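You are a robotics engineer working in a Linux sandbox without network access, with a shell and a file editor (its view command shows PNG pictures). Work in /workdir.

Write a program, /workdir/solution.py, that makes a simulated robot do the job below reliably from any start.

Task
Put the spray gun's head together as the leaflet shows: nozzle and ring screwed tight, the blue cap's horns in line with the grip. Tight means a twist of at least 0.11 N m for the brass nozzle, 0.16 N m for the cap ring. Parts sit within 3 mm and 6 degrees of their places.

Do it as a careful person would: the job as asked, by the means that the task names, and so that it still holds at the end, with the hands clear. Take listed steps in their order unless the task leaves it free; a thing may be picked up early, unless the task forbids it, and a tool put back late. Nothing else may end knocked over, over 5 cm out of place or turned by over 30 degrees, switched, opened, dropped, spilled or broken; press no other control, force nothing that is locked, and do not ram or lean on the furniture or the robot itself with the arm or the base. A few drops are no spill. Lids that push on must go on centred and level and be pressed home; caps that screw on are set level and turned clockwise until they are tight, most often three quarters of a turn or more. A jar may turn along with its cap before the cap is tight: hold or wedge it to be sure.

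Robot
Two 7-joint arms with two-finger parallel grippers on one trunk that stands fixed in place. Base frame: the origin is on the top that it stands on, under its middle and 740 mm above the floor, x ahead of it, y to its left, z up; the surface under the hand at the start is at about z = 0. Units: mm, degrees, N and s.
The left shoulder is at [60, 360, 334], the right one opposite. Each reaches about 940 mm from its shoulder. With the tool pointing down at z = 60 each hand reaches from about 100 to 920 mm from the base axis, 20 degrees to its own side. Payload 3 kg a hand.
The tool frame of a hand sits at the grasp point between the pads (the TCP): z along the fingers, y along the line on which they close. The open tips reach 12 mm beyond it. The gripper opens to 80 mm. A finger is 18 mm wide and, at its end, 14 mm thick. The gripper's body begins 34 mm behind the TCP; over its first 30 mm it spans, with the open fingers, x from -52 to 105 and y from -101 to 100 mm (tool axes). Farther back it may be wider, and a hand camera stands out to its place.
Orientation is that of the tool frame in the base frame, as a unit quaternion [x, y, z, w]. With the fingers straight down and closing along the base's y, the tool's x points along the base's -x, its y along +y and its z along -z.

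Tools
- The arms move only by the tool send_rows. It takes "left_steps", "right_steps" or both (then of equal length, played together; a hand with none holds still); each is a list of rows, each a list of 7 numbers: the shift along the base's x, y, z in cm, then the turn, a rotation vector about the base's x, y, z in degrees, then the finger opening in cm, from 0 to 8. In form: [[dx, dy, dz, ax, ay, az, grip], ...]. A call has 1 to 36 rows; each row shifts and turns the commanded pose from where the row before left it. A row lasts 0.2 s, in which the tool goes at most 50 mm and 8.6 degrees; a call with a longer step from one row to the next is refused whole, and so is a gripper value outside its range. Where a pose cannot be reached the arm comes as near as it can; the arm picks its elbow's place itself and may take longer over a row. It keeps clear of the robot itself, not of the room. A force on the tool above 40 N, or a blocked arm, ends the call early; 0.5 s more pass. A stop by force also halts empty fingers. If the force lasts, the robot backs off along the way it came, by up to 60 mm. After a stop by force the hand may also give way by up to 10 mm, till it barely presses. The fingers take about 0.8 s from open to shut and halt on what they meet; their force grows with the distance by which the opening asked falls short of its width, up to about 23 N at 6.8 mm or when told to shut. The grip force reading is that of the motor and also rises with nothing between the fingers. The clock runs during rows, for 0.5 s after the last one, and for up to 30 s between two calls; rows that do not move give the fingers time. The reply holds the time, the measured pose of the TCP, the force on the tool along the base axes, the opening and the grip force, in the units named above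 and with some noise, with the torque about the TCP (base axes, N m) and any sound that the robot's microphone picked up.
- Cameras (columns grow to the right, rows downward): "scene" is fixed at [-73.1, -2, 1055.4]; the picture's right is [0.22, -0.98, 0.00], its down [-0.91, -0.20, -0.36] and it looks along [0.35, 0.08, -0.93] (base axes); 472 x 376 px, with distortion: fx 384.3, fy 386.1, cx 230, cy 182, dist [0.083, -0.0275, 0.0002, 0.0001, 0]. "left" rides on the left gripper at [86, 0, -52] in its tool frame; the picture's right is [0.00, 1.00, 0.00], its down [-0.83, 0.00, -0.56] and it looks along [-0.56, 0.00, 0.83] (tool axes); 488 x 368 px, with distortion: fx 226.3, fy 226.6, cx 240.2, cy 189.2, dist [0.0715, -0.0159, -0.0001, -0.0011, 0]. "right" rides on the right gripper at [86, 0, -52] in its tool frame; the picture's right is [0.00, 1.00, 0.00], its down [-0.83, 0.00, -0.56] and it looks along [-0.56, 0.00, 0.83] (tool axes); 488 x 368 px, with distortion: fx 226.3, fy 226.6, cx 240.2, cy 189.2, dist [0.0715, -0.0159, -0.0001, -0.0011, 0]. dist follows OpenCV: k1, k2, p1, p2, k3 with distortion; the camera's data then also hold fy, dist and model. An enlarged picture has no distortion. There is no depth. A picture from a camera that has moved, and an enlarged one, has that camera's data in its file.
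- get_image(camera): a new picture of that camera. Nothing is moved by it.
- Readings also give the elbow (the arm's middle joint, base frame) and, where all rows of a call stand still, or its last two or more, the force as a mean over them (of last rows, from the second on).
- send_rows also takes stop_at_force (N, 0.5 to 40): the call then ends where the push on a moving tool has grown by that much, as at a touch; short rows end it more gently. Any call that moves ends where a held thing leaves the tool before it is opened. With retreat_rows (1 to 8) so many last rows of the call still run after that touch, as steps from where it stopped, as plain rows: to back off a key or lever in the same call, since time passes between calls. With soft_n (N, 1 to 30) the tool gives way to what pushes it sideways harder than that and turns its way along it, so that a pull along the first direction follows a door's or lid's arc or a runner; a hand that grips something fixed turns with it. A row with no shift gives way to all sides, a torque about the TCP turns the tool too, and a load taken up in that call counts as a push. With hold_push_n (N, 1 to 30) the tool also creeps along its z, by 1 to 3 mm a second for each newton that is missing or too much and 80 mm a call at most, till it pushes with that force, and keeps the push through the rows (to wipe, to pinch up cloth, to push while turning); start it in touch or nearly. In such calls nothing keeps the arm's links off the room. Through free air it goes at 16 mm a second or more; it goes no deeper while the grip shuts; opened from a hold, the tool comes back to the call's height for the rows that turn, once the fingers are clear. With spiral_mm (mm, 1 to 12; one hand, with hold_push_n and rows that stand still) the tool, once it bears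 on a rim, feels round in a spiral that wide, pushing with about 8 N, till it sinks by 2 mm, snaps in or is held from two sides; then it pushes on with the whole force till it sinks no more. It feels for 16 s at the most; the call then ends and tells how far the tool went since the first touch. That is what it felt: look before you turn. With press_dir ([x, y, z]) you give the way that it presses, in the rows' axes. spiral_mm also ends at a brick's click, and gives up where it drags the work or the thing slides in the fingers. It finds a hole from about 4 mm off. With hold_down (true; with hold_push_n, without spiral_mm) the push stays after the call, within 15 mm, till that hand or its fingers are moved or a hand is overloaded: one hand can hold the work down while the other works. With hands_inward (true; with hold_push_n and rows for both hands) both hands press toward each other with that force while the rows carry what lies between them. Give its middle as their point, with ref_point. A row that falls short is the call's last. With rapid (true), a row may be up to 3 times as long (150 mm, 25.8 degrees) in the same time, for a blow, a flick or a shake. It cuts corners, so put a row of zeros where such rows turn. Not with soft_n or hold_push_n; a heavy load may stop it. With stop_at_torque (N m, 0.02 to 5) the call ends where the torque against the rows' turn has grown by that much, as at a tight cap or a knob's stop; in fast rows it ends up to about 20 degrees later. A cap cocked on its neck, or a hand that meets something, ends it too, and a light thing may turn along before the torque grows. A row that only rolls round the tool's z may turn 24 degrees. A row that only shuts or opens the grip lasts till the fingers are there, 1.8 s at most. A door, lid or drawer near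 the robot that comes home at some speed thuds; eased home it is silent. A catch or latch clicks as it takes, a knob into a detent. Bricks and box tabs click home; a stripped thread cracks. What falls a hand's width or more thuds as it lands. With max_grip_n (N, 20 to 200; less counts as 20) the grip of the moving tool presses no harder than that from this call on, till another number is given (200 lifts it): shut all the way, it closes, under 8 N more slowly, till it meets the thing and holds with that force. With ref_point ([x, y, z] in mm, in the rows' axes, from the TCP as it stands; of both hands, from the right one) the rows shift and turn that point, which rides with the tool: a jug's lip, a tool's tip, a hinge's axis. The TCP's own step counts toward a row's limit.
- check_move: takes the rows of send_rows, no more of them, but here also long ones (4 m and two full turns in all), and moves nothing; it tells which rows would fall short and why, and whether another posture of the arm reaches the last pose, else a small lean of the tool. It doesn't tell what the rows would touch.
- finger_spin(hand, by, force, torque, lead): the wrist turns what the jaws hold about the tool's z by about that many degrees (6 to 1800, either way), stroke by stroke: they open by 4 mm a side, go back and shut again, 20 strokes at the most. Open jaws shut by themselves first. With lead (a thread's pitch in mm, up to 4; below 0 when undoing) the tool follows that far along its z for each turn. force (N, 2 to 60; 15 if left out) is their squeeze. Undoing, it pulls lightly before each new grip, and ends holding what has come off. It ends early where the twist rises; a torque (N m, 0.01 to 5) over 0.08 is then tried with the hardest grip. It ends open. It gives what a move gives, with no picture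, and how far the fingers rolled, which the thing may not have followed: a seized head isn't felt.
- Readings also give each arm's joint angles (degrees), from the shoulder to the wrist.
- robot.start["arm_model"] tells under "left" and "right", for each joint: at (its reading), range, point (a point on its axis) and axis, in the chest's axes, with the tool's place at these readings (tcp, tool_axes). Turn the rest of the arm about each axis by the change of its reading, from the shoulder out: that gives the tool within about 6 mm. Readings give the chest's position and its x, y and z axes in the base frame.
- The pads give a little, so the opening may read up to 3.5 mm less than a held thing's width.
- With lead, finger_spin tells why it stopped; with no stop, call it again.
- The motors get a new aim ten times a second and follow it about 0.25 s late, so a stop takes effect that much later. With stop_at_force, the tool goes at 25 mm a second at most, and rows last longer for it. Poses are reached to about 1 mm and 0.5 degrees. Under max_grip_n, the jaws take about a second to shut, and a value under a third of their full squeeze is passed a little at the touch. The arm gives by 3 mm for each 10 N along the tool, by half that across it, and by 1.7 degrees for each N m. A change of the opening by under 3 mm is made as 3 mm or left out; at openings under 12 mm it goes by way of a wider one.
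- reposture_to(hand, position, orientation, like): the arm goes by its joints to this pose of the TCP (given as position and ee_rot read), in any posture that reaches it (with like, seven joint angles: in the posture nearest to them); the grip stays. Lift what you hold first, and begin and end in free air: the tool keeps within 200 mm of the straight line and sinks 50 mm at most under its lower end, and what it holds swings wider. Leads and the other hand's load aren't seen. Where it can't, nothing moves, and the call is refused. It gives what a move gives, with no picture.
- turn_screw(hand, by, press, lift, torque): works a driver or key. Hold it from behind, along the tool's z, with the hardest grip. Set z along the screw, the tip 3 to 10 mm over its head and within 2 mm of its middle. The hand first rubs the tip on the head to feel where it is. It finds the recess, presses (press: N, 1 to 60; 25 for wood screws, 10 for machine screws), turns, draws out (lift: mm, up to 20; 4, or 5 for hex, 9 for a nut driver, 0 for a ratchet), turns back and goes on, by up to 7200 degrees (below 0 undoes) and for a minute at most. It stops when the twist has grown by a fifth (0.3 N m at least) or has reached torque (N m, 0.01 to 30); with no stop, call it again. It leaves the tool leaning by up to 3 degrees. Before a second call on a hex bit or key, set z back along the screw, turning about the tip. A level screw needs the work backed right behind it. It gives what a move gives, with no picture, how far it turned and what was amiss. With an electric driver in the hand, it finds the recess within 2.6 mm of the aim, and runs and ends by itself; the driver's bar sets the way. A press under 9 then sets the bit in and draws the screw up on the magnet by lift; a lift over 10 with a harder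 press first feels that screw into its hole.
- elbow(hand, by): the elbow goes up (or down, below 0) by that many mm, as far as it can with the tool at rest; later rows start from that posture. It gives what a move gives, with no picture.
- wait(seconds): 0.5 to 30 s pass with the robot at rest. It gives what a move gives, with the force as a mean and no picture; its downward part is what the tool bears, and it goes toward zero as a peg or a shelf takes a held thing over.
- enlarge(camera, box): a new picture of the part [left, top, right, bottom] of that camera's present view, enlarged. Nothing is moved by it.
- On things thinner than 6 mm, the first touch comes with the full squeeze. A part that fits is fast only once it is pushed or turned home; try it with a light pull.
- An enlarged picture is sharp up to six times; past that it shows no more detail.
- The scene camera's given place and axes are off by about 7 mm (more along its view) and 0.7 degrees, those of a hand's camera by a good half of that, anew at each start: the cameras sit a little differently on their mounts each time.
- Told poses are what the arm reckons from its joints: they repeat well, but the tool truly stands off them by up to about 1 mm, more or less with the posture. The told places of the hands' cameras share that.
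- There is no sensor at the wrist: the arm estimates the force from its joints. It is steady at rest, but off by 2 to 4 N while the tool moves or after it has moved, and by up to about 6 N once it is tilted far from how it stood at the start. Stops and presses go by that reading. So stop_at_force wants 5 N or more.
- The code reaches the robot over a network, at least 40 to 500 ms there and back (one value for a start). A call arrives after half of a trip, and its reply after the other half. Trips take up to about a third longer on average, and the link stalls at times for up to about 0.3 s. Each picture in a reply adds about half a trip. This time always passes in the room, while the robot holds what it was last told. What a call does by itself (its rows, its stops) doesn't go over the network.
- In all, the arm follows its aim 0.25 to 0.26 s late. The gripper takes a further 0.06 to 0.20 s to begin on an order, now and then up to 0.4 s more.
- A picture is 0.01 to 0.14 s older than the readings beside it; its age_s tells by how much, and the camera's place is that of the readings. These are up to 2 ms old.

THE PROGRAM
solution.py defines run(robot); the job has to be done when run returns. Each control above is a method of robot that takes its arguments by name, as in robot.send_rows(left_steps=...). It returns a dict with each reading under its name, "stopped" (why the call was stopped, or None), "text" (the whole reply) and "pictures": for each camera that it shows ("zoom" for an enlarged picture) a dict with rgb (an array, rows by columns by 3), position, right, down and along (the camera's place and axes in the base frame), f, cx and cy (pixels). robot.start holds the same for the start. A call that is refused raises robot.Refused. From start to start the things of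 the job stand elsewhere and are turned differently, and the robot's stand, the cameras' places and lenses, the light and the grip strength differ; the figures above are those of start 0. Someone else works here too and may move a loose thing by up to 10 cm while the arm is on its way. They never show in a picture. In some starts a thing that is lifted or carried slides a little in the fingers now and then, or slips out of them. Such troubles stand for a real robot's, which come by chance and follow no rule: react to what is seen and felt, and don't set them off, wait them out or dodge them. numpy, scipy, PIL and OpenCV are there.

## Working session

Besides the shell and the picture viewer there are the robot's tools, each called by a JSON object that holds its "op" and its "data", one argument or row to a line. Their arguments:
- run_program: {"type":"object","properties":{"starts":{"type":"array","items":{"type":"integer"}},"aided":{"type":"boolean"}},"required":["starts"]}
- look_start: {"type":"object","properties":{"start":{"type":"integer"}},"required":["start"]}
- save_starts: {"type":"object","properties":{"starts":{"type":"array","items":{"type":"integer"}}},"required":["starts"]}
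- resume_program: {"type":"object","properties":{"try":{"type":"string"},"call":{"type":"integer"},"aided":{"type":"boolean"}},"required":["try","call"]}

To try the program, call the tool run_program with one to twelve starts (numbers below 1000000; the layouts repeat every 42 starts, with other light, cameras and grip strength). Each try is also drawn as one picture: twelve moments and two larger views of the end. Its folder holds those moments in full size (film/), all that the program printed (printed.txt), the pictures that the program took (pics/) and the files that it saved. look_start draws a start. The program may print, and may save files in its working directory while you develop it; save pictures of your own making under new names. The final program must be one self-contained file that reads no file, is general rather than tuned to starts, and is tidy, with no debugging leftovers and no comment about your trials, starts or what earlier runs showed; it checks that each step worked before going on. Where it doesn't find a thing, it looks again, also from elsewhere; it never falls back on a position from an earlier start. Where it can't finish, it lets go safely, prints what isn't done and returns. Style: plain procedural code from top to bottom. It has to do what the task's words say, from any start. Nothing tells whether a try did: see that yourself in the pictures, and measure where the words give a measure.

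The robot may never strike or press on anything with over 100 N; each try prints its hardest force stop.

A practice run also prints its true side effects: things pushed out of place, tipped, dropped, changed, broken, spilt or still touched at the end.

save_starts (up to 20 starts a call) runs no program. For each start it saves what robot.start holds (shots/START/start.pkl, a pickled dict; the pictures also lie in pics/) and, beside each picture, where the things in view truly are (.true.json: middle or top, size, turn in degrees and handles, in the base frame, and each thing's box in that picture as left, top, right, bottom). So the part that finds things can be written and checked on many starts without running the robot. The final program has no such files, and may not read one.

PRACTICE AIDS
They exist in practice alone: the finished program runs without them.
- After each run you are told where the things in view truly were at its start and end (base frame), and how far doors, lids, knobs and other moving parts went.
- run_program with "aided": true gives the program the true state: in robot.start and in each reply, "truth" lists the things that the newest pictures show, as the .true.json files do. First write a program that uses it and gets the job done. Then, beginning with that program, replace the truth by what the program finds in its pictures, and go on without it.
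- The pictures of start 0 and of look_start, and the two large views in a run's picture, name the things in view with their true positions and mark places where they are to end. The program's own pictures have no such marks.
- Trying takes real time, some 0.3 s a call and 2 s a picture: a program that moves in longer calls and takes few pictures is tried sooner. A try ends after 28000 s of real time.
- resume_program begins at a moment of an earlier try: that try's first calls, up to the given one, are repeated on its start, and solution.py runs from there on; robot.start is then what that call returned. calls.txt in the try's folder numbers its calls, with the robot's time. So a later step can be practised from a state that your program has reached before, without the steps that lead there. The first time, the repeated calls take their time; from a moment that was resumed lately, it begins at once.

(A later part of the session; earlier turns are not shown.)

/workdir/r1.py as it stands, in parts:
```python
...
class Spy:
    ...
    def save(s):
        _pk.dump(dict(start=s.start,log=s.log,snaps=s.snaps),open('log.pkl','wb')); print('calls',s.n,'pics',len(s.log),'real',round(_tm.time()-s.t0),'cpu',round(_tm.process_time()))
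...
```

{"op": "run_program", "data": {
  "starts": [282,283,284,285,286,287,288,289,290,291,292,293],
  "aided": false
}}

```text
start 282: the program ran to its end; ended at 666 s after 260 calls; force stops 1, the hardest at 40 N; side effects: none; picture: runs/072_start282/film.png
truly, at the start (base frame, mm): nozzle seal middle [191.0, 217.0, 5.0], turned -21.0 degrees; air baffle middle [442.0, 241.0, 14.0], turned -155.0 degrees; air cap middle [262.0, -237.0, 27.0], turned -150.0 degrees; brass nozzle middle [202.0, -274.0, 9.0], turned -15.0 degrees; cap ring middle [331.0, -285.0, 18.0], turned -167.0 degrees; spray gun leaflet middle [606.0, -51.0, 133.0], turned -91.0 degrees; spray gun middle [310.0, 13.0, 93.0], turned -90.0 degrees
truly, at the end (base frame, mm): nozzle seal middle [310.0, -5.0, 153.0], turned -1.0 degrees; air baffle middle [310.0, -5.0, 154.0], turned -143.0 degrees; air cap middle [311.0, -5.0, 176.0], turned -89.0 degrees; brass nozzle middle [310.0, -5.0, 170.0], turned -119.0 degrees; cap ring middle [310.0, -5.0, 154.0], turned 134.0 degrees
The head is together: nozzle and ring are tight, and the horns are in line with the grip.

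start 283: the program ran to its end; ended at 764 s after 280 calls; force stops 0; side effects: none; picture: runs/072_start283/film.png
truly, at the start (base frame, mm): nozzle seal middle [159.0, 213.0, 10.0], turned 27.0 degrees; air baffle middle [155.0, 77.0, 10.0], turned -36.0 degrees; air cap middle [257.0, -208.0, 27.0], turned -25.0 degrees; brass nozzle middle [198.0, -148.0, 18.0], turned 35.0 degrees; cap ring middle [219.0, -274.0, 20.0], turned 116.0 degrees; spray gun leaflet middle [531.0, -11.0, 133.0], turned -85.0 degrees; spray gun middle [260.0, 13.0, 93.0], turned -90.0 degrees
truly, at the end (base frame, mm): air cap middle [260.0, -5.0, 176.0], turned 89.0 degrees; brass nozzle middle [260.0, -5.0, 170.0], turned -74.0 degrees; cap ring middle [260.0, -5.0, 154.0], turned 45.0 degrees
The head is together: nozzle and ring are tight, and the horns are in line with the grip.

start 284: the program ran to its end; ended at 624 s after 242 calls; force stops 0; side effects: none; picture: runs/072_start284/film.png
truly, at the start (base frame, mm): nozzle seal middle [228.0, 329.0, 14.0], turned -109.0 degrees; air baffle middle [209.0, 165.0, 11.0], turned 141.0 degrees; air cap middle [384.0, -134.0, 27.0], turned 175.0 degrees; brass nozzle middle [333.0, -93.0, 18.0], turned 24.0 degrees; cap ring middle [202.0, 14.0, 16.0], turned -134.0 degrees; spray gun leaflet middle [588.0, 39.0, 133.0], turned -95.0 degrees; spray gun middle [310.0, 113.0, 93.0], turned -90.0 degrees; spray gun work board middle [330.0, 100.0, 5.0], turned -90.0 degrees
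truly, at the end (base frame, mm): nozzle seal middle [310.0, 94.0, 153.0], turned 174.0 degrees; air baffle middle [309.0, 95.0, 154.0], turned 24.0 degrees; air cap middle [310.0, 94.0, 176.0], turned 91.0 degrees; brass nozzle middle [310.0, 95.0, 170.0], turned 114.0 degrees; cap ring middle [310.0, 95.0, 154.0], turned 133.0 degrees
The seal: it is not where it was seen. Beginning again.
The seal: it is not where it was seen. Beginning again.
The head is together: nozzle and ring are tight, and the horns are in line with the grip.

start 285: the program ran to its end; ended at 650 s after 245 calls; force stops 0; side effects: none; picture: runs/072_start285/film.png
truly, at the start (base frame, mm): nozzle seal middle [206.0, 198.0, 9.0], turned -90.0 degrees; air baffle middle [301.0, 374.0, 14.0], turned 48.0 degrees; air cap middle [255.0, -53.0, 27.0], turned 97.0 degrees; brass nozzle middle [233.0, 16.0, 18.0], turned -115.0 degrees; cap ring middle [221.0, -157.0, 20.0], turned -128.0 degrees; spray gun leaflet middle [607.0, 47.0, 133.0], turned -87.0 degrees; spray gun middle [310.0, 113.0, 93.0], turned -90.0 degrees; spray gun work board middle [330.0, 100.0, 5.0], turned -90.0 degrees
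truly, at the end (base frame, mm): air cap middle [309.0, 95.0, 176.0], turned 90.0 degrees; brass nozzle middle [310.0, 95.0, 170.0], turned -56.0 degrees; cap ring middle [310.0, 95.0, 154.0], turned -125.0 degrees
The head is together: nozzle and ring are tight, and the horns are in line with the grip.

start 286: the program ran to its end; ended at 719 s after 242 calls; force stops 0; side effects: none; picture: runs/072_start286/film.png
truly, at the start (base frame, mm): nozzle seal middle [219.0, 201.0, 14.0], turned 129.0 degrees; air baffle middle [320.0, 371.0, 14.0], turned 167.0 degrees; air cap middle [327.0, -66.0, 27.0], turned -74.0 degrees; brass nozzle middle [260.0, -43.0, 18.0], turned -119.0 degrees; cap ring middle [198.0, -82.0, 16.0], turned -175.0 degrees; spray gun leaflet middle [608.0, 95.0, 133.0], turned -95.0 degrees; spray gun middle [310.0, 113.0, 93.0], turned -90.0 degrees; spray gun work board middle [330.0, 100.0, 5.0], turned -90.0 degrees
truly, at the end (base frame, mm): air cap middle [310.0, 94.0, 176.0], turned 90.0 degrees; brass nozzle middle [310.0, 95.0, 170.0], turned -106.0 degrees; cap ring middle [310.0, 95.0, 154.0], turned -139.0 degrees
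The cap: the fingers did not get round it. Beginning again.
The head is together: nozzle and ring are tight, and the horns are in line with the grip.

start 287: the program ran to its end; ended at 522 s after 212 calls; force stops 0; side effects: none; picture: runs/072_start287/film.png
truly, at the start (base frame, mm): nozzle seal middle [136.0, 156.0, 5.0], turned -4.0 degrees; air baffle middle [453.0, 103.0, 11.0], turned 31.0 degrees; air cap middle [211.0, -281.0, 23.0], turned 58.0 degrees; brass nozzle middle [409.0, -300.0, 9.0], turned 69.0 degrees; cap ring middle [351.0, -274.0, 20.0], turned -23.0 degrees; spray gun leaflet middle [607.0, 16.0, 133.0], turned -92.0 degrees; spray gun middle [310.0, 13.0, 93.0], turned -90.0 degrees
truly, at the end (base frame, mm): nozzle seal middle [310.0, -5.0, 153.0], turned -59.0 degrees; air baffle middle [309.0, -5.0, 154.0], turned 56.0 degrees; air cap middle [309.0, -5.0, 176.0], turned 92.0 degrees; brass nozzle middle [310.0, -5.0, 170.0], turned 53.0 degrees; cap ring middle [310.0, -5.0, 154.0], turned -20.0 degrees
The head is together: nozzle and ring are tight, and the horns are in line with the grip.

start 288: the program ran to its end; ended at 868 s after 340 calls; force stops 0; side effects: none; picture: runs/072_start288/film.png
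truly, at the start (base frame, mm): nozzle seal middle [223.0, 198.0, 14.0], turned -132.0 degrees; air baffle middle [376.0, 188.0, 14.0], turned -54.0 degrees; air cap middle [383.0, -254.0, 27.0], turned 12.0 degrees; brass nozzle middle [288.0, -283.0, 18.0], turned -2.0 degrees; cap ring middle [220.0, -270.0, 17.0], turned 177.0 degrees; spray gun leaflet middle [593.0, -76.0, 133.0], turned -88.0 degrees; spray gun middle [310.0, 13.0, 93.0], turned -90.0 degrees; spray gun work board middle [330.0, 0.0, 5.0], turned -90.0 degrees
truly, at the end (base frame, mm): nozzle seal middle [310.0, -5.0, 153.0], turned -150.0 degrees; air baffle middle [309.0, -5.0, 154.0], turned -54.0 degrees; air cap middle [310.0, -6.0, 176.0], turned -90.0 degrees; brass nozzle middle [310.0, -5.0, 170.0], turned -110.0 degrees; cap ring middle [310.0, -5.0, 154.0], turned 154.0 degrees
The nozzle: it has slipped out of the fingers. Beginning again.
The cap: it has slipped out of the fingers. Beginning again.
The head is together: nozzle and ring are tight, and the horns are in line with the grip.

start 289: the program ran to its end; ended at 487 s after 188 calls; force stops 0; side effects: none; picture: runs/072_start289/film.png
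truly, at the start (base frame, mm): nozzle seal middle [121.0, 138.0, 5.0], turned -75.0 degrees; air baffle middle [224.0, -104.0, 14.0], turned 165.0 degrees; air cap middle [198.0, 19.0, 22.0], turned 118.0 degrees; brass nozzle middle [251.0, -205.0, 18.0], turned -25.0 degrees; cap ring middle [453.0, 30.0, 17.0], turned 81.0 degrees; spray gun leaflet middle [598.0, -109.0, 133.0], turned -88.0 degrees
truly, at the end (base frame, mm): nozzle seal middle [310.0, -55.0, 153.0], turned -175.0 degrees; air baffle middle [309.0, -55.0, 154.0], turned 155.0 degrees; air cap middle [309.0, -55.0, 176.0], turned -91.0 degrees; brass nozzle middle [309.0, -55.0, 170.0], turned -110.0 degrees; cap ring middle [309.0, -55.0, 154.0], turned 23.0 degrees
The head is together: nozzle and ring are tight, and the horns are in line with the grip.

start 290: the program ran to its end; ended at 686 s after 239 calls; force stops 0; side effects: none; picture: runs/072_start290/film.png
truly, at the start (base frame, mm): air baffle middle [253.0, 357.0, 5.0], turned -3.0 degrees; air cap middle [397.0, -148.0, 27.0], turned -77.0 degrees; brass nozzle middle [230.0, -49.0, 18.0], turned 45.0 degrees; cap ring middle [219.0, -197.0, 20.0], turned 47.0 degrees; spray gun leaflet middle [567.0, -14.0, 133.0], turned -89.0 degrees; spray gun middle [310.0, 63.0, 93.0], turned -90.0 degrees
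truly, at the end (base frame, mm): air cap middle [309.0, 46.0, 176.0], turned -91.0 degrees; brass nozzle middle [309.0, 45.0, 170.0], turned -102.0 degrees; cap ring middle [309.0, 45.0, 154.0], turned 76.0 degrees
The baffle: the fingers did not get round it. Beginning again.
The head is together: nozzle and ring are tight, and the horns are in line with the grip.

start 291: the program ran to its end; ended at 559 s after 203 calls; force stops 0; side effects: none; picture: runs/072_start291/film.png
truly, at the start (base frame, mm): nozzle seal middle [145.0, 100.0, 5.0], turned 84.0 degrees; air baffle middle [373.0, 36.0, 14.0], turned -161.0 degrees; air cap middle [225.0, -254.0, 27.0], turned -35.0 degrees; brass nozzle middle [182.0, -144.0, 18.0], turned 144.0 degrees; cap ring middle [366.0, -266.0, 20.0], turned -45.0 degrees; spray gun leaflet middle [557.0, -103.0, 133.0], turned -94.0 degrees; spray gun middle [260.0, 13.0, 93.0], turned -90.0 degrees
truly, at the end (base frame, mm): nozzle seal middle [260.0, -5.0, 153.0], turned 24.0 degrees; air baffle middle [260.0, -6.0, 154.0], turned -141.0 degrees; air cap middle [260.0, -6.0, 176.0], turned 89.0 degrees; brass nozzle middle [260.0, -5.0, 170.0], turned -145.0 degrees; cap ring middle [260.0, -5.0, 154.0], turned -45.0 degrees
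The head is together: nozzle and ring are tight, and the horns are in line with the grip.

start 292: the program ran to its end; ended at 517 s after 214 calls; force stops 0; side effects: none; picture: runs/072_start292/film.png
truly, at the start (base frame, mm): nozzle seal middle [178.0, 204.0, 5.0], turned -92.0 degrees; air baffle middle [410.0, 10.0, 14.0], turned -136.0 degrees; air cap middle [417.0, -95.0, 27.0], turned -38.0 degrees; brass nozzle middle [198.0, -72.0, 9.0], turned 124.0 degrees; cap ring middle [222.0, -169.0, 20.0], turned -3.0 degrees; spray gun leaflet middle [592.0, 45.0, 133.0], turned -82.0 degrees; spray gun middle [310.0, 63.0, 93.0], turned -90.0 degrees; spray gun work board middle [330.0, 50.0, 5.0], turned -90.0 degrees
truly, at the end (base frame, mm): air baffle middle [311.0, 44.0, 154.0], turned -148.0 degrees; air cap middle [310.0, 46.0, 176.0], turned -89.0 degrees; brass nozzle middle [310.0, 46.0, 170.0], turned -63.0 degrees; cap ring middle [310.0, 46.0, 154.0], turned -36.0 degrees
The head is together: nozzle and ring are tight, and the horns are in line with the grip.

start 293: the program ran to its end; ended at 684 s after 275 calls; force stops 0; side effects: none; picture: runs/072_start293/film.png
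truly, at the start (base frame, mm): nozzle seal middle [27.0, 161.0, 5.0], turned -86.0 degrees; air baffle middle [305.0, 114.0, 14.0], turned 167.0 degrees; air cap middle [318.0, -250.0, 27.0], turned -136.0 degrees; brass nozzle middle [299.0, -104.0, 18.0], turned -165.0 degrees; cap ring middle [109.0, -74.0, 18.0], turned -65.0 degrees; spray gun leaflet middle [486.0, -134.0, 133.0], turned -91.0 degrees
truly, at the end (base frame, mm): air cap middle [210.0, -5.0, 176.0], turned 90.0 degrees; cap ring middle [210.0, -5.0, 154.0], turned -15.0 degrees
The baffle: it has slipped out of the fingers. Beginning again.
The head is together: nozzle and ring are tight, and the horns are in line with the grip.
```

{"op": "run_program", "data": {
  "starts": [306,307,308,309,310,311],
  "aided": false
}}

```text
start 306: the program ran to its end; ended at 501 s after 207 calls; force stops 0; side effects: none; picture: runs/073_start306/film.png
truly, at the start (base frame, mm): nozzle seal middle [237.0, 220.0, 14.0], turned 103.0 degrees; air baffle middle [382.0, 276.0, 14.0], turned 174.0 degrees; air cap middle [202.0, 67.0, 23.0], turned 86.0 degrees; brass nozzle middle [199.0, -255.0, 9.0], turned -148.0 degrees; cap ring middle [216.0, -75.0, 20.0], turned 45.0 degrees; spray gun leaflet middle [575.0, -58.0, 133.0], turned -88.0 degrees; spray gun middle [310.0, 13.0, 93.0], turned -90.0 degrees
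truly, at the end (base frame, mm): nozzle seal middle [310.0, -5.0, 153.0], turned 74.0 degrees; air baffle middle [310.0, -4.0, 154.0], turned 154.0 degrees; air cap middle [310.0, -4.0, 176.0], turned 92.0 degrees; brass nozzle middle [310.0, -5.0, 170.0], turned -112.0 degrees; cap ring middle [310.0, -5.0, 154.0], turned 7.0 degrees
The nozzle: it is not where it was seen. Beginning again.
The head is together: nozzle and ring are tight, and the horns are in line with the grip.

start 307: the program ran to its end; ended at 695 s after 281 calls; force stops 0; side effects: none; picture: runs/073_start307/film.png
truly, at the start (base frame, mm): air baffle middle [363.0, 308.0, 5.0], turned -99.0 degrees; air cap middle [403.0, -135.0, 27.0], turned 61.0 degrees; brass nozzle middle [218.0, -50.0, 18.0], turned -123.0 degrees; cap ring middle [263.0, -292.0, 17.0], turned 20.0 degrees; spray gun leaflet middle [602.0, 12.0, 133.0], turned -93.0 degrees; spray gun middle [310.0, 13.0, 93.0], turned -90.0 degrees
truly, at the end (base frame, mm): air baffle middle [310.0, -3.0, 154.0], turned -139.0 degrees; air cap middle [310.0, -3.0, 176.0], turned 92.0 degrees; brass nozzle middle [310.0, -4.0, 170.0], turned 101.0 degrees; cap ring middle [310.0, -4.0, 154.0], turned 0.0 degrees
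The nozzle: it has slipped out of the fingers. Beginning again.
The nozzle: it has slipped out of the fingers. Beginning again.
The nozzle: it has slipped out of the fingers. Beginning again.
The head is together: nozzle and ring are tight, and the horns are in line with the grip.

start 308: the program ran to its end; ended at 780 s after 281 calls; force stops 0; side effects: none; picture: runs/073_start308/film.png
truly, at the start (base frame, mm): nozzle seal middle [228.0, 82.0, 14.0], turned -102.0 degrees; air baffle middle [227.0, 151.0, 14.0], turned -20.0 degrees; air cap middle [230.0, -256.0, 27.0], turned 73.0 degrees; brass nozzle middle [358.0, -311.0, 18.0], turned 135.0 degrees; cap ring middle [410.0, -50.0, 20.0], turned -121.0 degrees; spray gun leaflet middle [573.0, -110.0, 133.0], turned -94.0 degrees
truly, at the end (base frame, mm): air cap middle [310.0, -105.0, 176.0], turned 91.0 degrees; cap ring middle [310.0, -105.0, 154.0], turned -168.0 degrees
The nozzle: the fingers did not get round it. Beginning again.
The baffle: the fingers did not get round it. Beginning again.
The head is together: nozzle and ring are tight, and the horns are in line with the grip.

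start 309: the program ran to its end; ended at 510 s after 204 calls; force stops 0; side effects: none; picture: runs/073_start309/film.png
truly, at the start (base frame, mm): nozzle seal middle [232.0, 176.0, 14.0], turned -45.0 degrees; air baffle middle [223.0, 248.0, 14.0], turned -150.0 degrees; air cap middle [225.0, -41.0, 27.0], turned -77.0 degrees; brass nozzle middle [330.0, -207.0, 18.0], turned 136.0 degrees; cap ring middle [271.0, -307.0, 11.0], turned -1.0 degrees; spray gun leaflet middle [588.0, -35.0, 133.0], turned -83.0 degrees
truly, at the end (base frame, mm): air cap middle [310.0, -6.0, 176.0], turned -91.0 degrees; brass nozzle middle [310.0, -5.0, 170.0], turned 118.0 degrees; cap ring middle [310.0, -5.0, 154.0], turned 80.0 degrees
The head is together: nozzle and ring are tight, and the horns are in line with the grip.

start 310: the program ran to its end; ended at 718 s after 279 calls; force stops 0; side effects: none; picture: runs/073_start310/film.png
truly, at the start (base frame, mm): nozzle seal middle [85.0, 193.0, 5.0], turned 112.0 degrees; air baffle middle [375.0, 406.0, 5.0], turned -29.0 degrees; air cap middle [259.0, -130.0, 27.0], turned 152.0 degrees; brass nozzle middle [219.0, 175.0, 18.0], turned -19.0 degrees; cap ring middle [302.0, -62.0, 20.0], turned -161.0 degrees; spray gun leaflet middle [617.0, 164.0, 133.0], turned -92.0 degrees; spray gun middle [310.0, 113.0, 93.0], turned -90.0 degrees; spray gun work board middle [330.0, 100.0, 5.0], turned -90.0 degrees
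truly, at the end (base frame, mm): air baffle middle [308.0, 95.0, 154.0], turned 0.0 degrees; air cap middle [308.0, 96.0, 176.0], turned 87.0 degrees; brass nozzle middle [308.0, 96.0, 170.0], turned -65.0 degrees; cap ring middle [308.0, 96.0, 154.0], turned -108.0 degrees
The seal: it is not where it was seen. Beginning again.
The head is together: nozzle and ring are tight, and the horns are in line with the grip.

start 311: the program ran to its end; ended at 588 s after 241 calls; force stops 0; side effects: none; picture: runs/073_start311/film.png
truly, at the start (base frame, mm): nozzle seal middle [174.0, 192.0, 14.0], turned -175.0 degrees; air baffle middle [279.0, 216.0, 14.0], turned -112.0 degrees; air cap middle [330.0, -165.0, 27.0], turned -20.0 degrees; brass nozzle middle [235.0, -161.0, 18.0], turned -151.0 degrees; cap ring middle [148.0, -43.0, 16.0], turned -14.0 degrees; spray gun leaflet middle [532.0, -53.0, 133.0], turned -87.0 degrees
truly, at the end (base frame, mm): air cap middle [260.0, -5.0, 176.0], turned 88.0 degrees; brass nozzle middle [260.0, -5.0, 170.0], turned 97.0 degrees; cap ring middle [260.0, -5.0, 154.0], turned 34.0 degrees
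The seal: it is not where it was seen. Beginning again.
The head is together: nozzle and ring are tight, and the horns are in line with the grip.
```

```bash
cd /workdir && cat > v31.py <<'E'
import glob
from PIL import Image,ImageDraw
runs=sorted(glob.glob('runs/07[123]_start*'))
W,H=140,150
M=Image.new('RGB',(W*10,H*6))
for i,r in enumerate(runs):
    calls=[l.split() for l in open(r+'/calls.txt')]
    sp=[int(c[0]) for c in calls if c[-1]=='finger_spin']; en=[int(c[0]) for c in calls if c[-1]=='enlarge']
    groups=[[sp[0]]]
    for s in sp[1:]: (groups[-1].append(s) if s-groups[-1][-1]<25 else groups.append([s]))
    zs=sorted(glob.glob(r+'/pics/*_zoom.png'))
    for k,j in enumerate([min(j for j,e in enumerate(en) if e>groups[0][-1]), max(j for j,e in enumerate(en) if e<groups[1][0])-1]):
        im=Image.open(zs[j]).convert('RGB'); w,h=im.size
        im=im.crop((int(w*.27),0,int(w*.73),int(h*.66))).resize((W,H)); ImageDraw.Draw(im).text((2,2),r[-3:],fill=(255,0,255))
        M.paste(im,(W*((i%5)*2+k),H*(i//5)))
M.save('v.png')
E
python3 v31.py; P=$(ls runs/062_start*/printed.txt runs/07[123]_start*/printed.txt); for k in "slipped out" "did not get round" "askew" "is together" "Stopping"; do echo "$k: $(grep -l "$k" $P | wc -l) tries, $(cat $P | grep -c "$k") times"; done; cmp solution.py final_d.py && cmp solution.py runs/073_start311/solution.py && echo final file = tested file; grep -c "DBG\|truth\|open(" solution.py
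```

```text
slipped out: 8 tries, 14 times
did not get round: 4 tries, 5 times
askew: 1 tries, 1 times
is together: 42 tries, 42 times
Stopping: 0 tries, 0 times
final file = tested file
0
```

View /workdir/v.png

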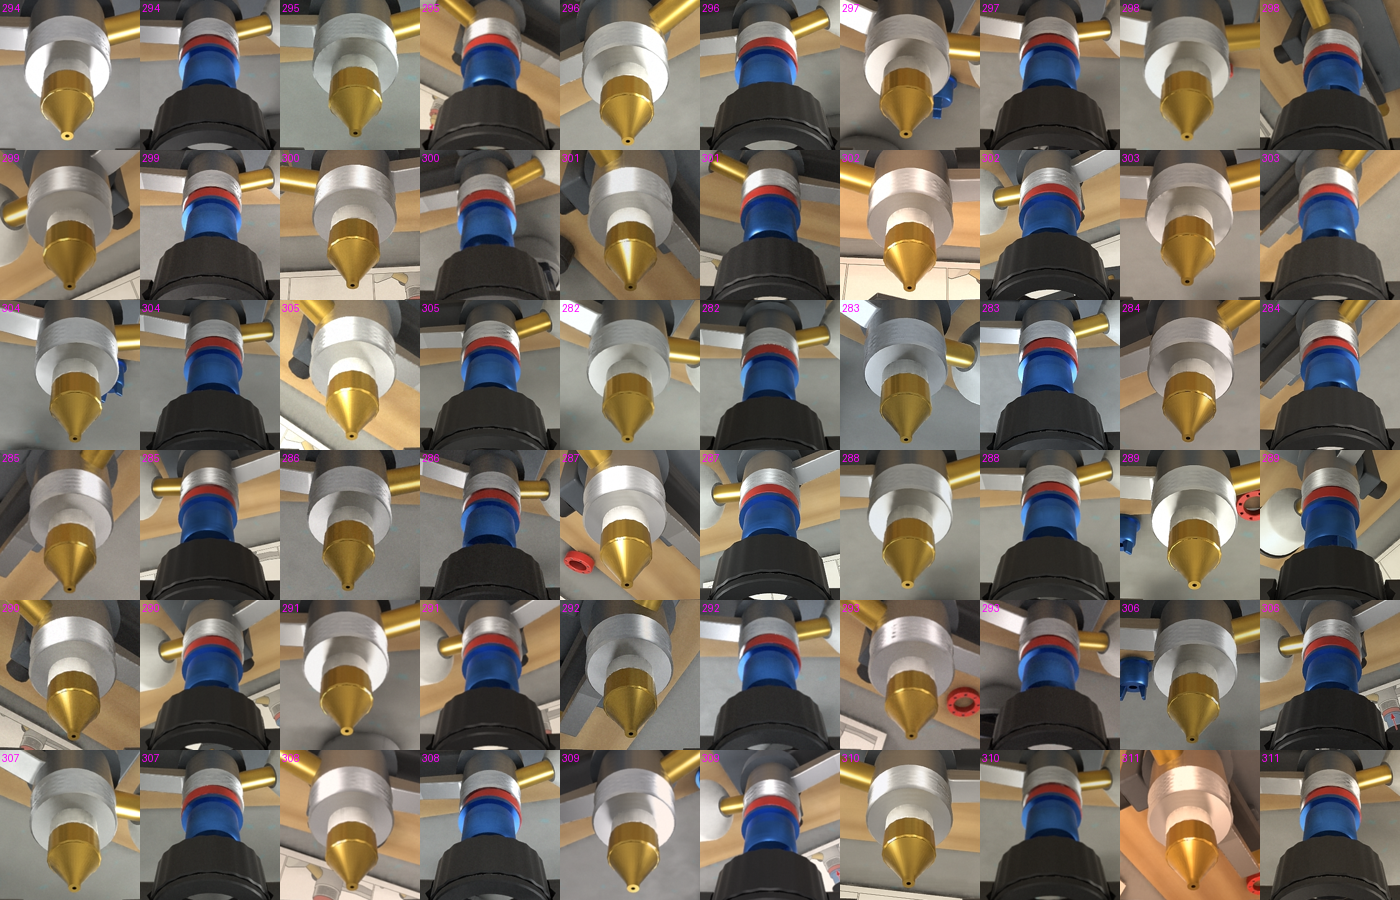

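```bash
cd /workdir && cmp solution.py final_d.py && echo identical && python3 -c "import ast;ast.parse(open('solution.py').read());print('parses')" && wc -l solution.py && grep -nE "open\(|pickle|truth|imwrite|\.save\(" solution.py || echo "no file access or truth use"
```

```text
identical
parses
2173 solution.py
no file access or truth use
```

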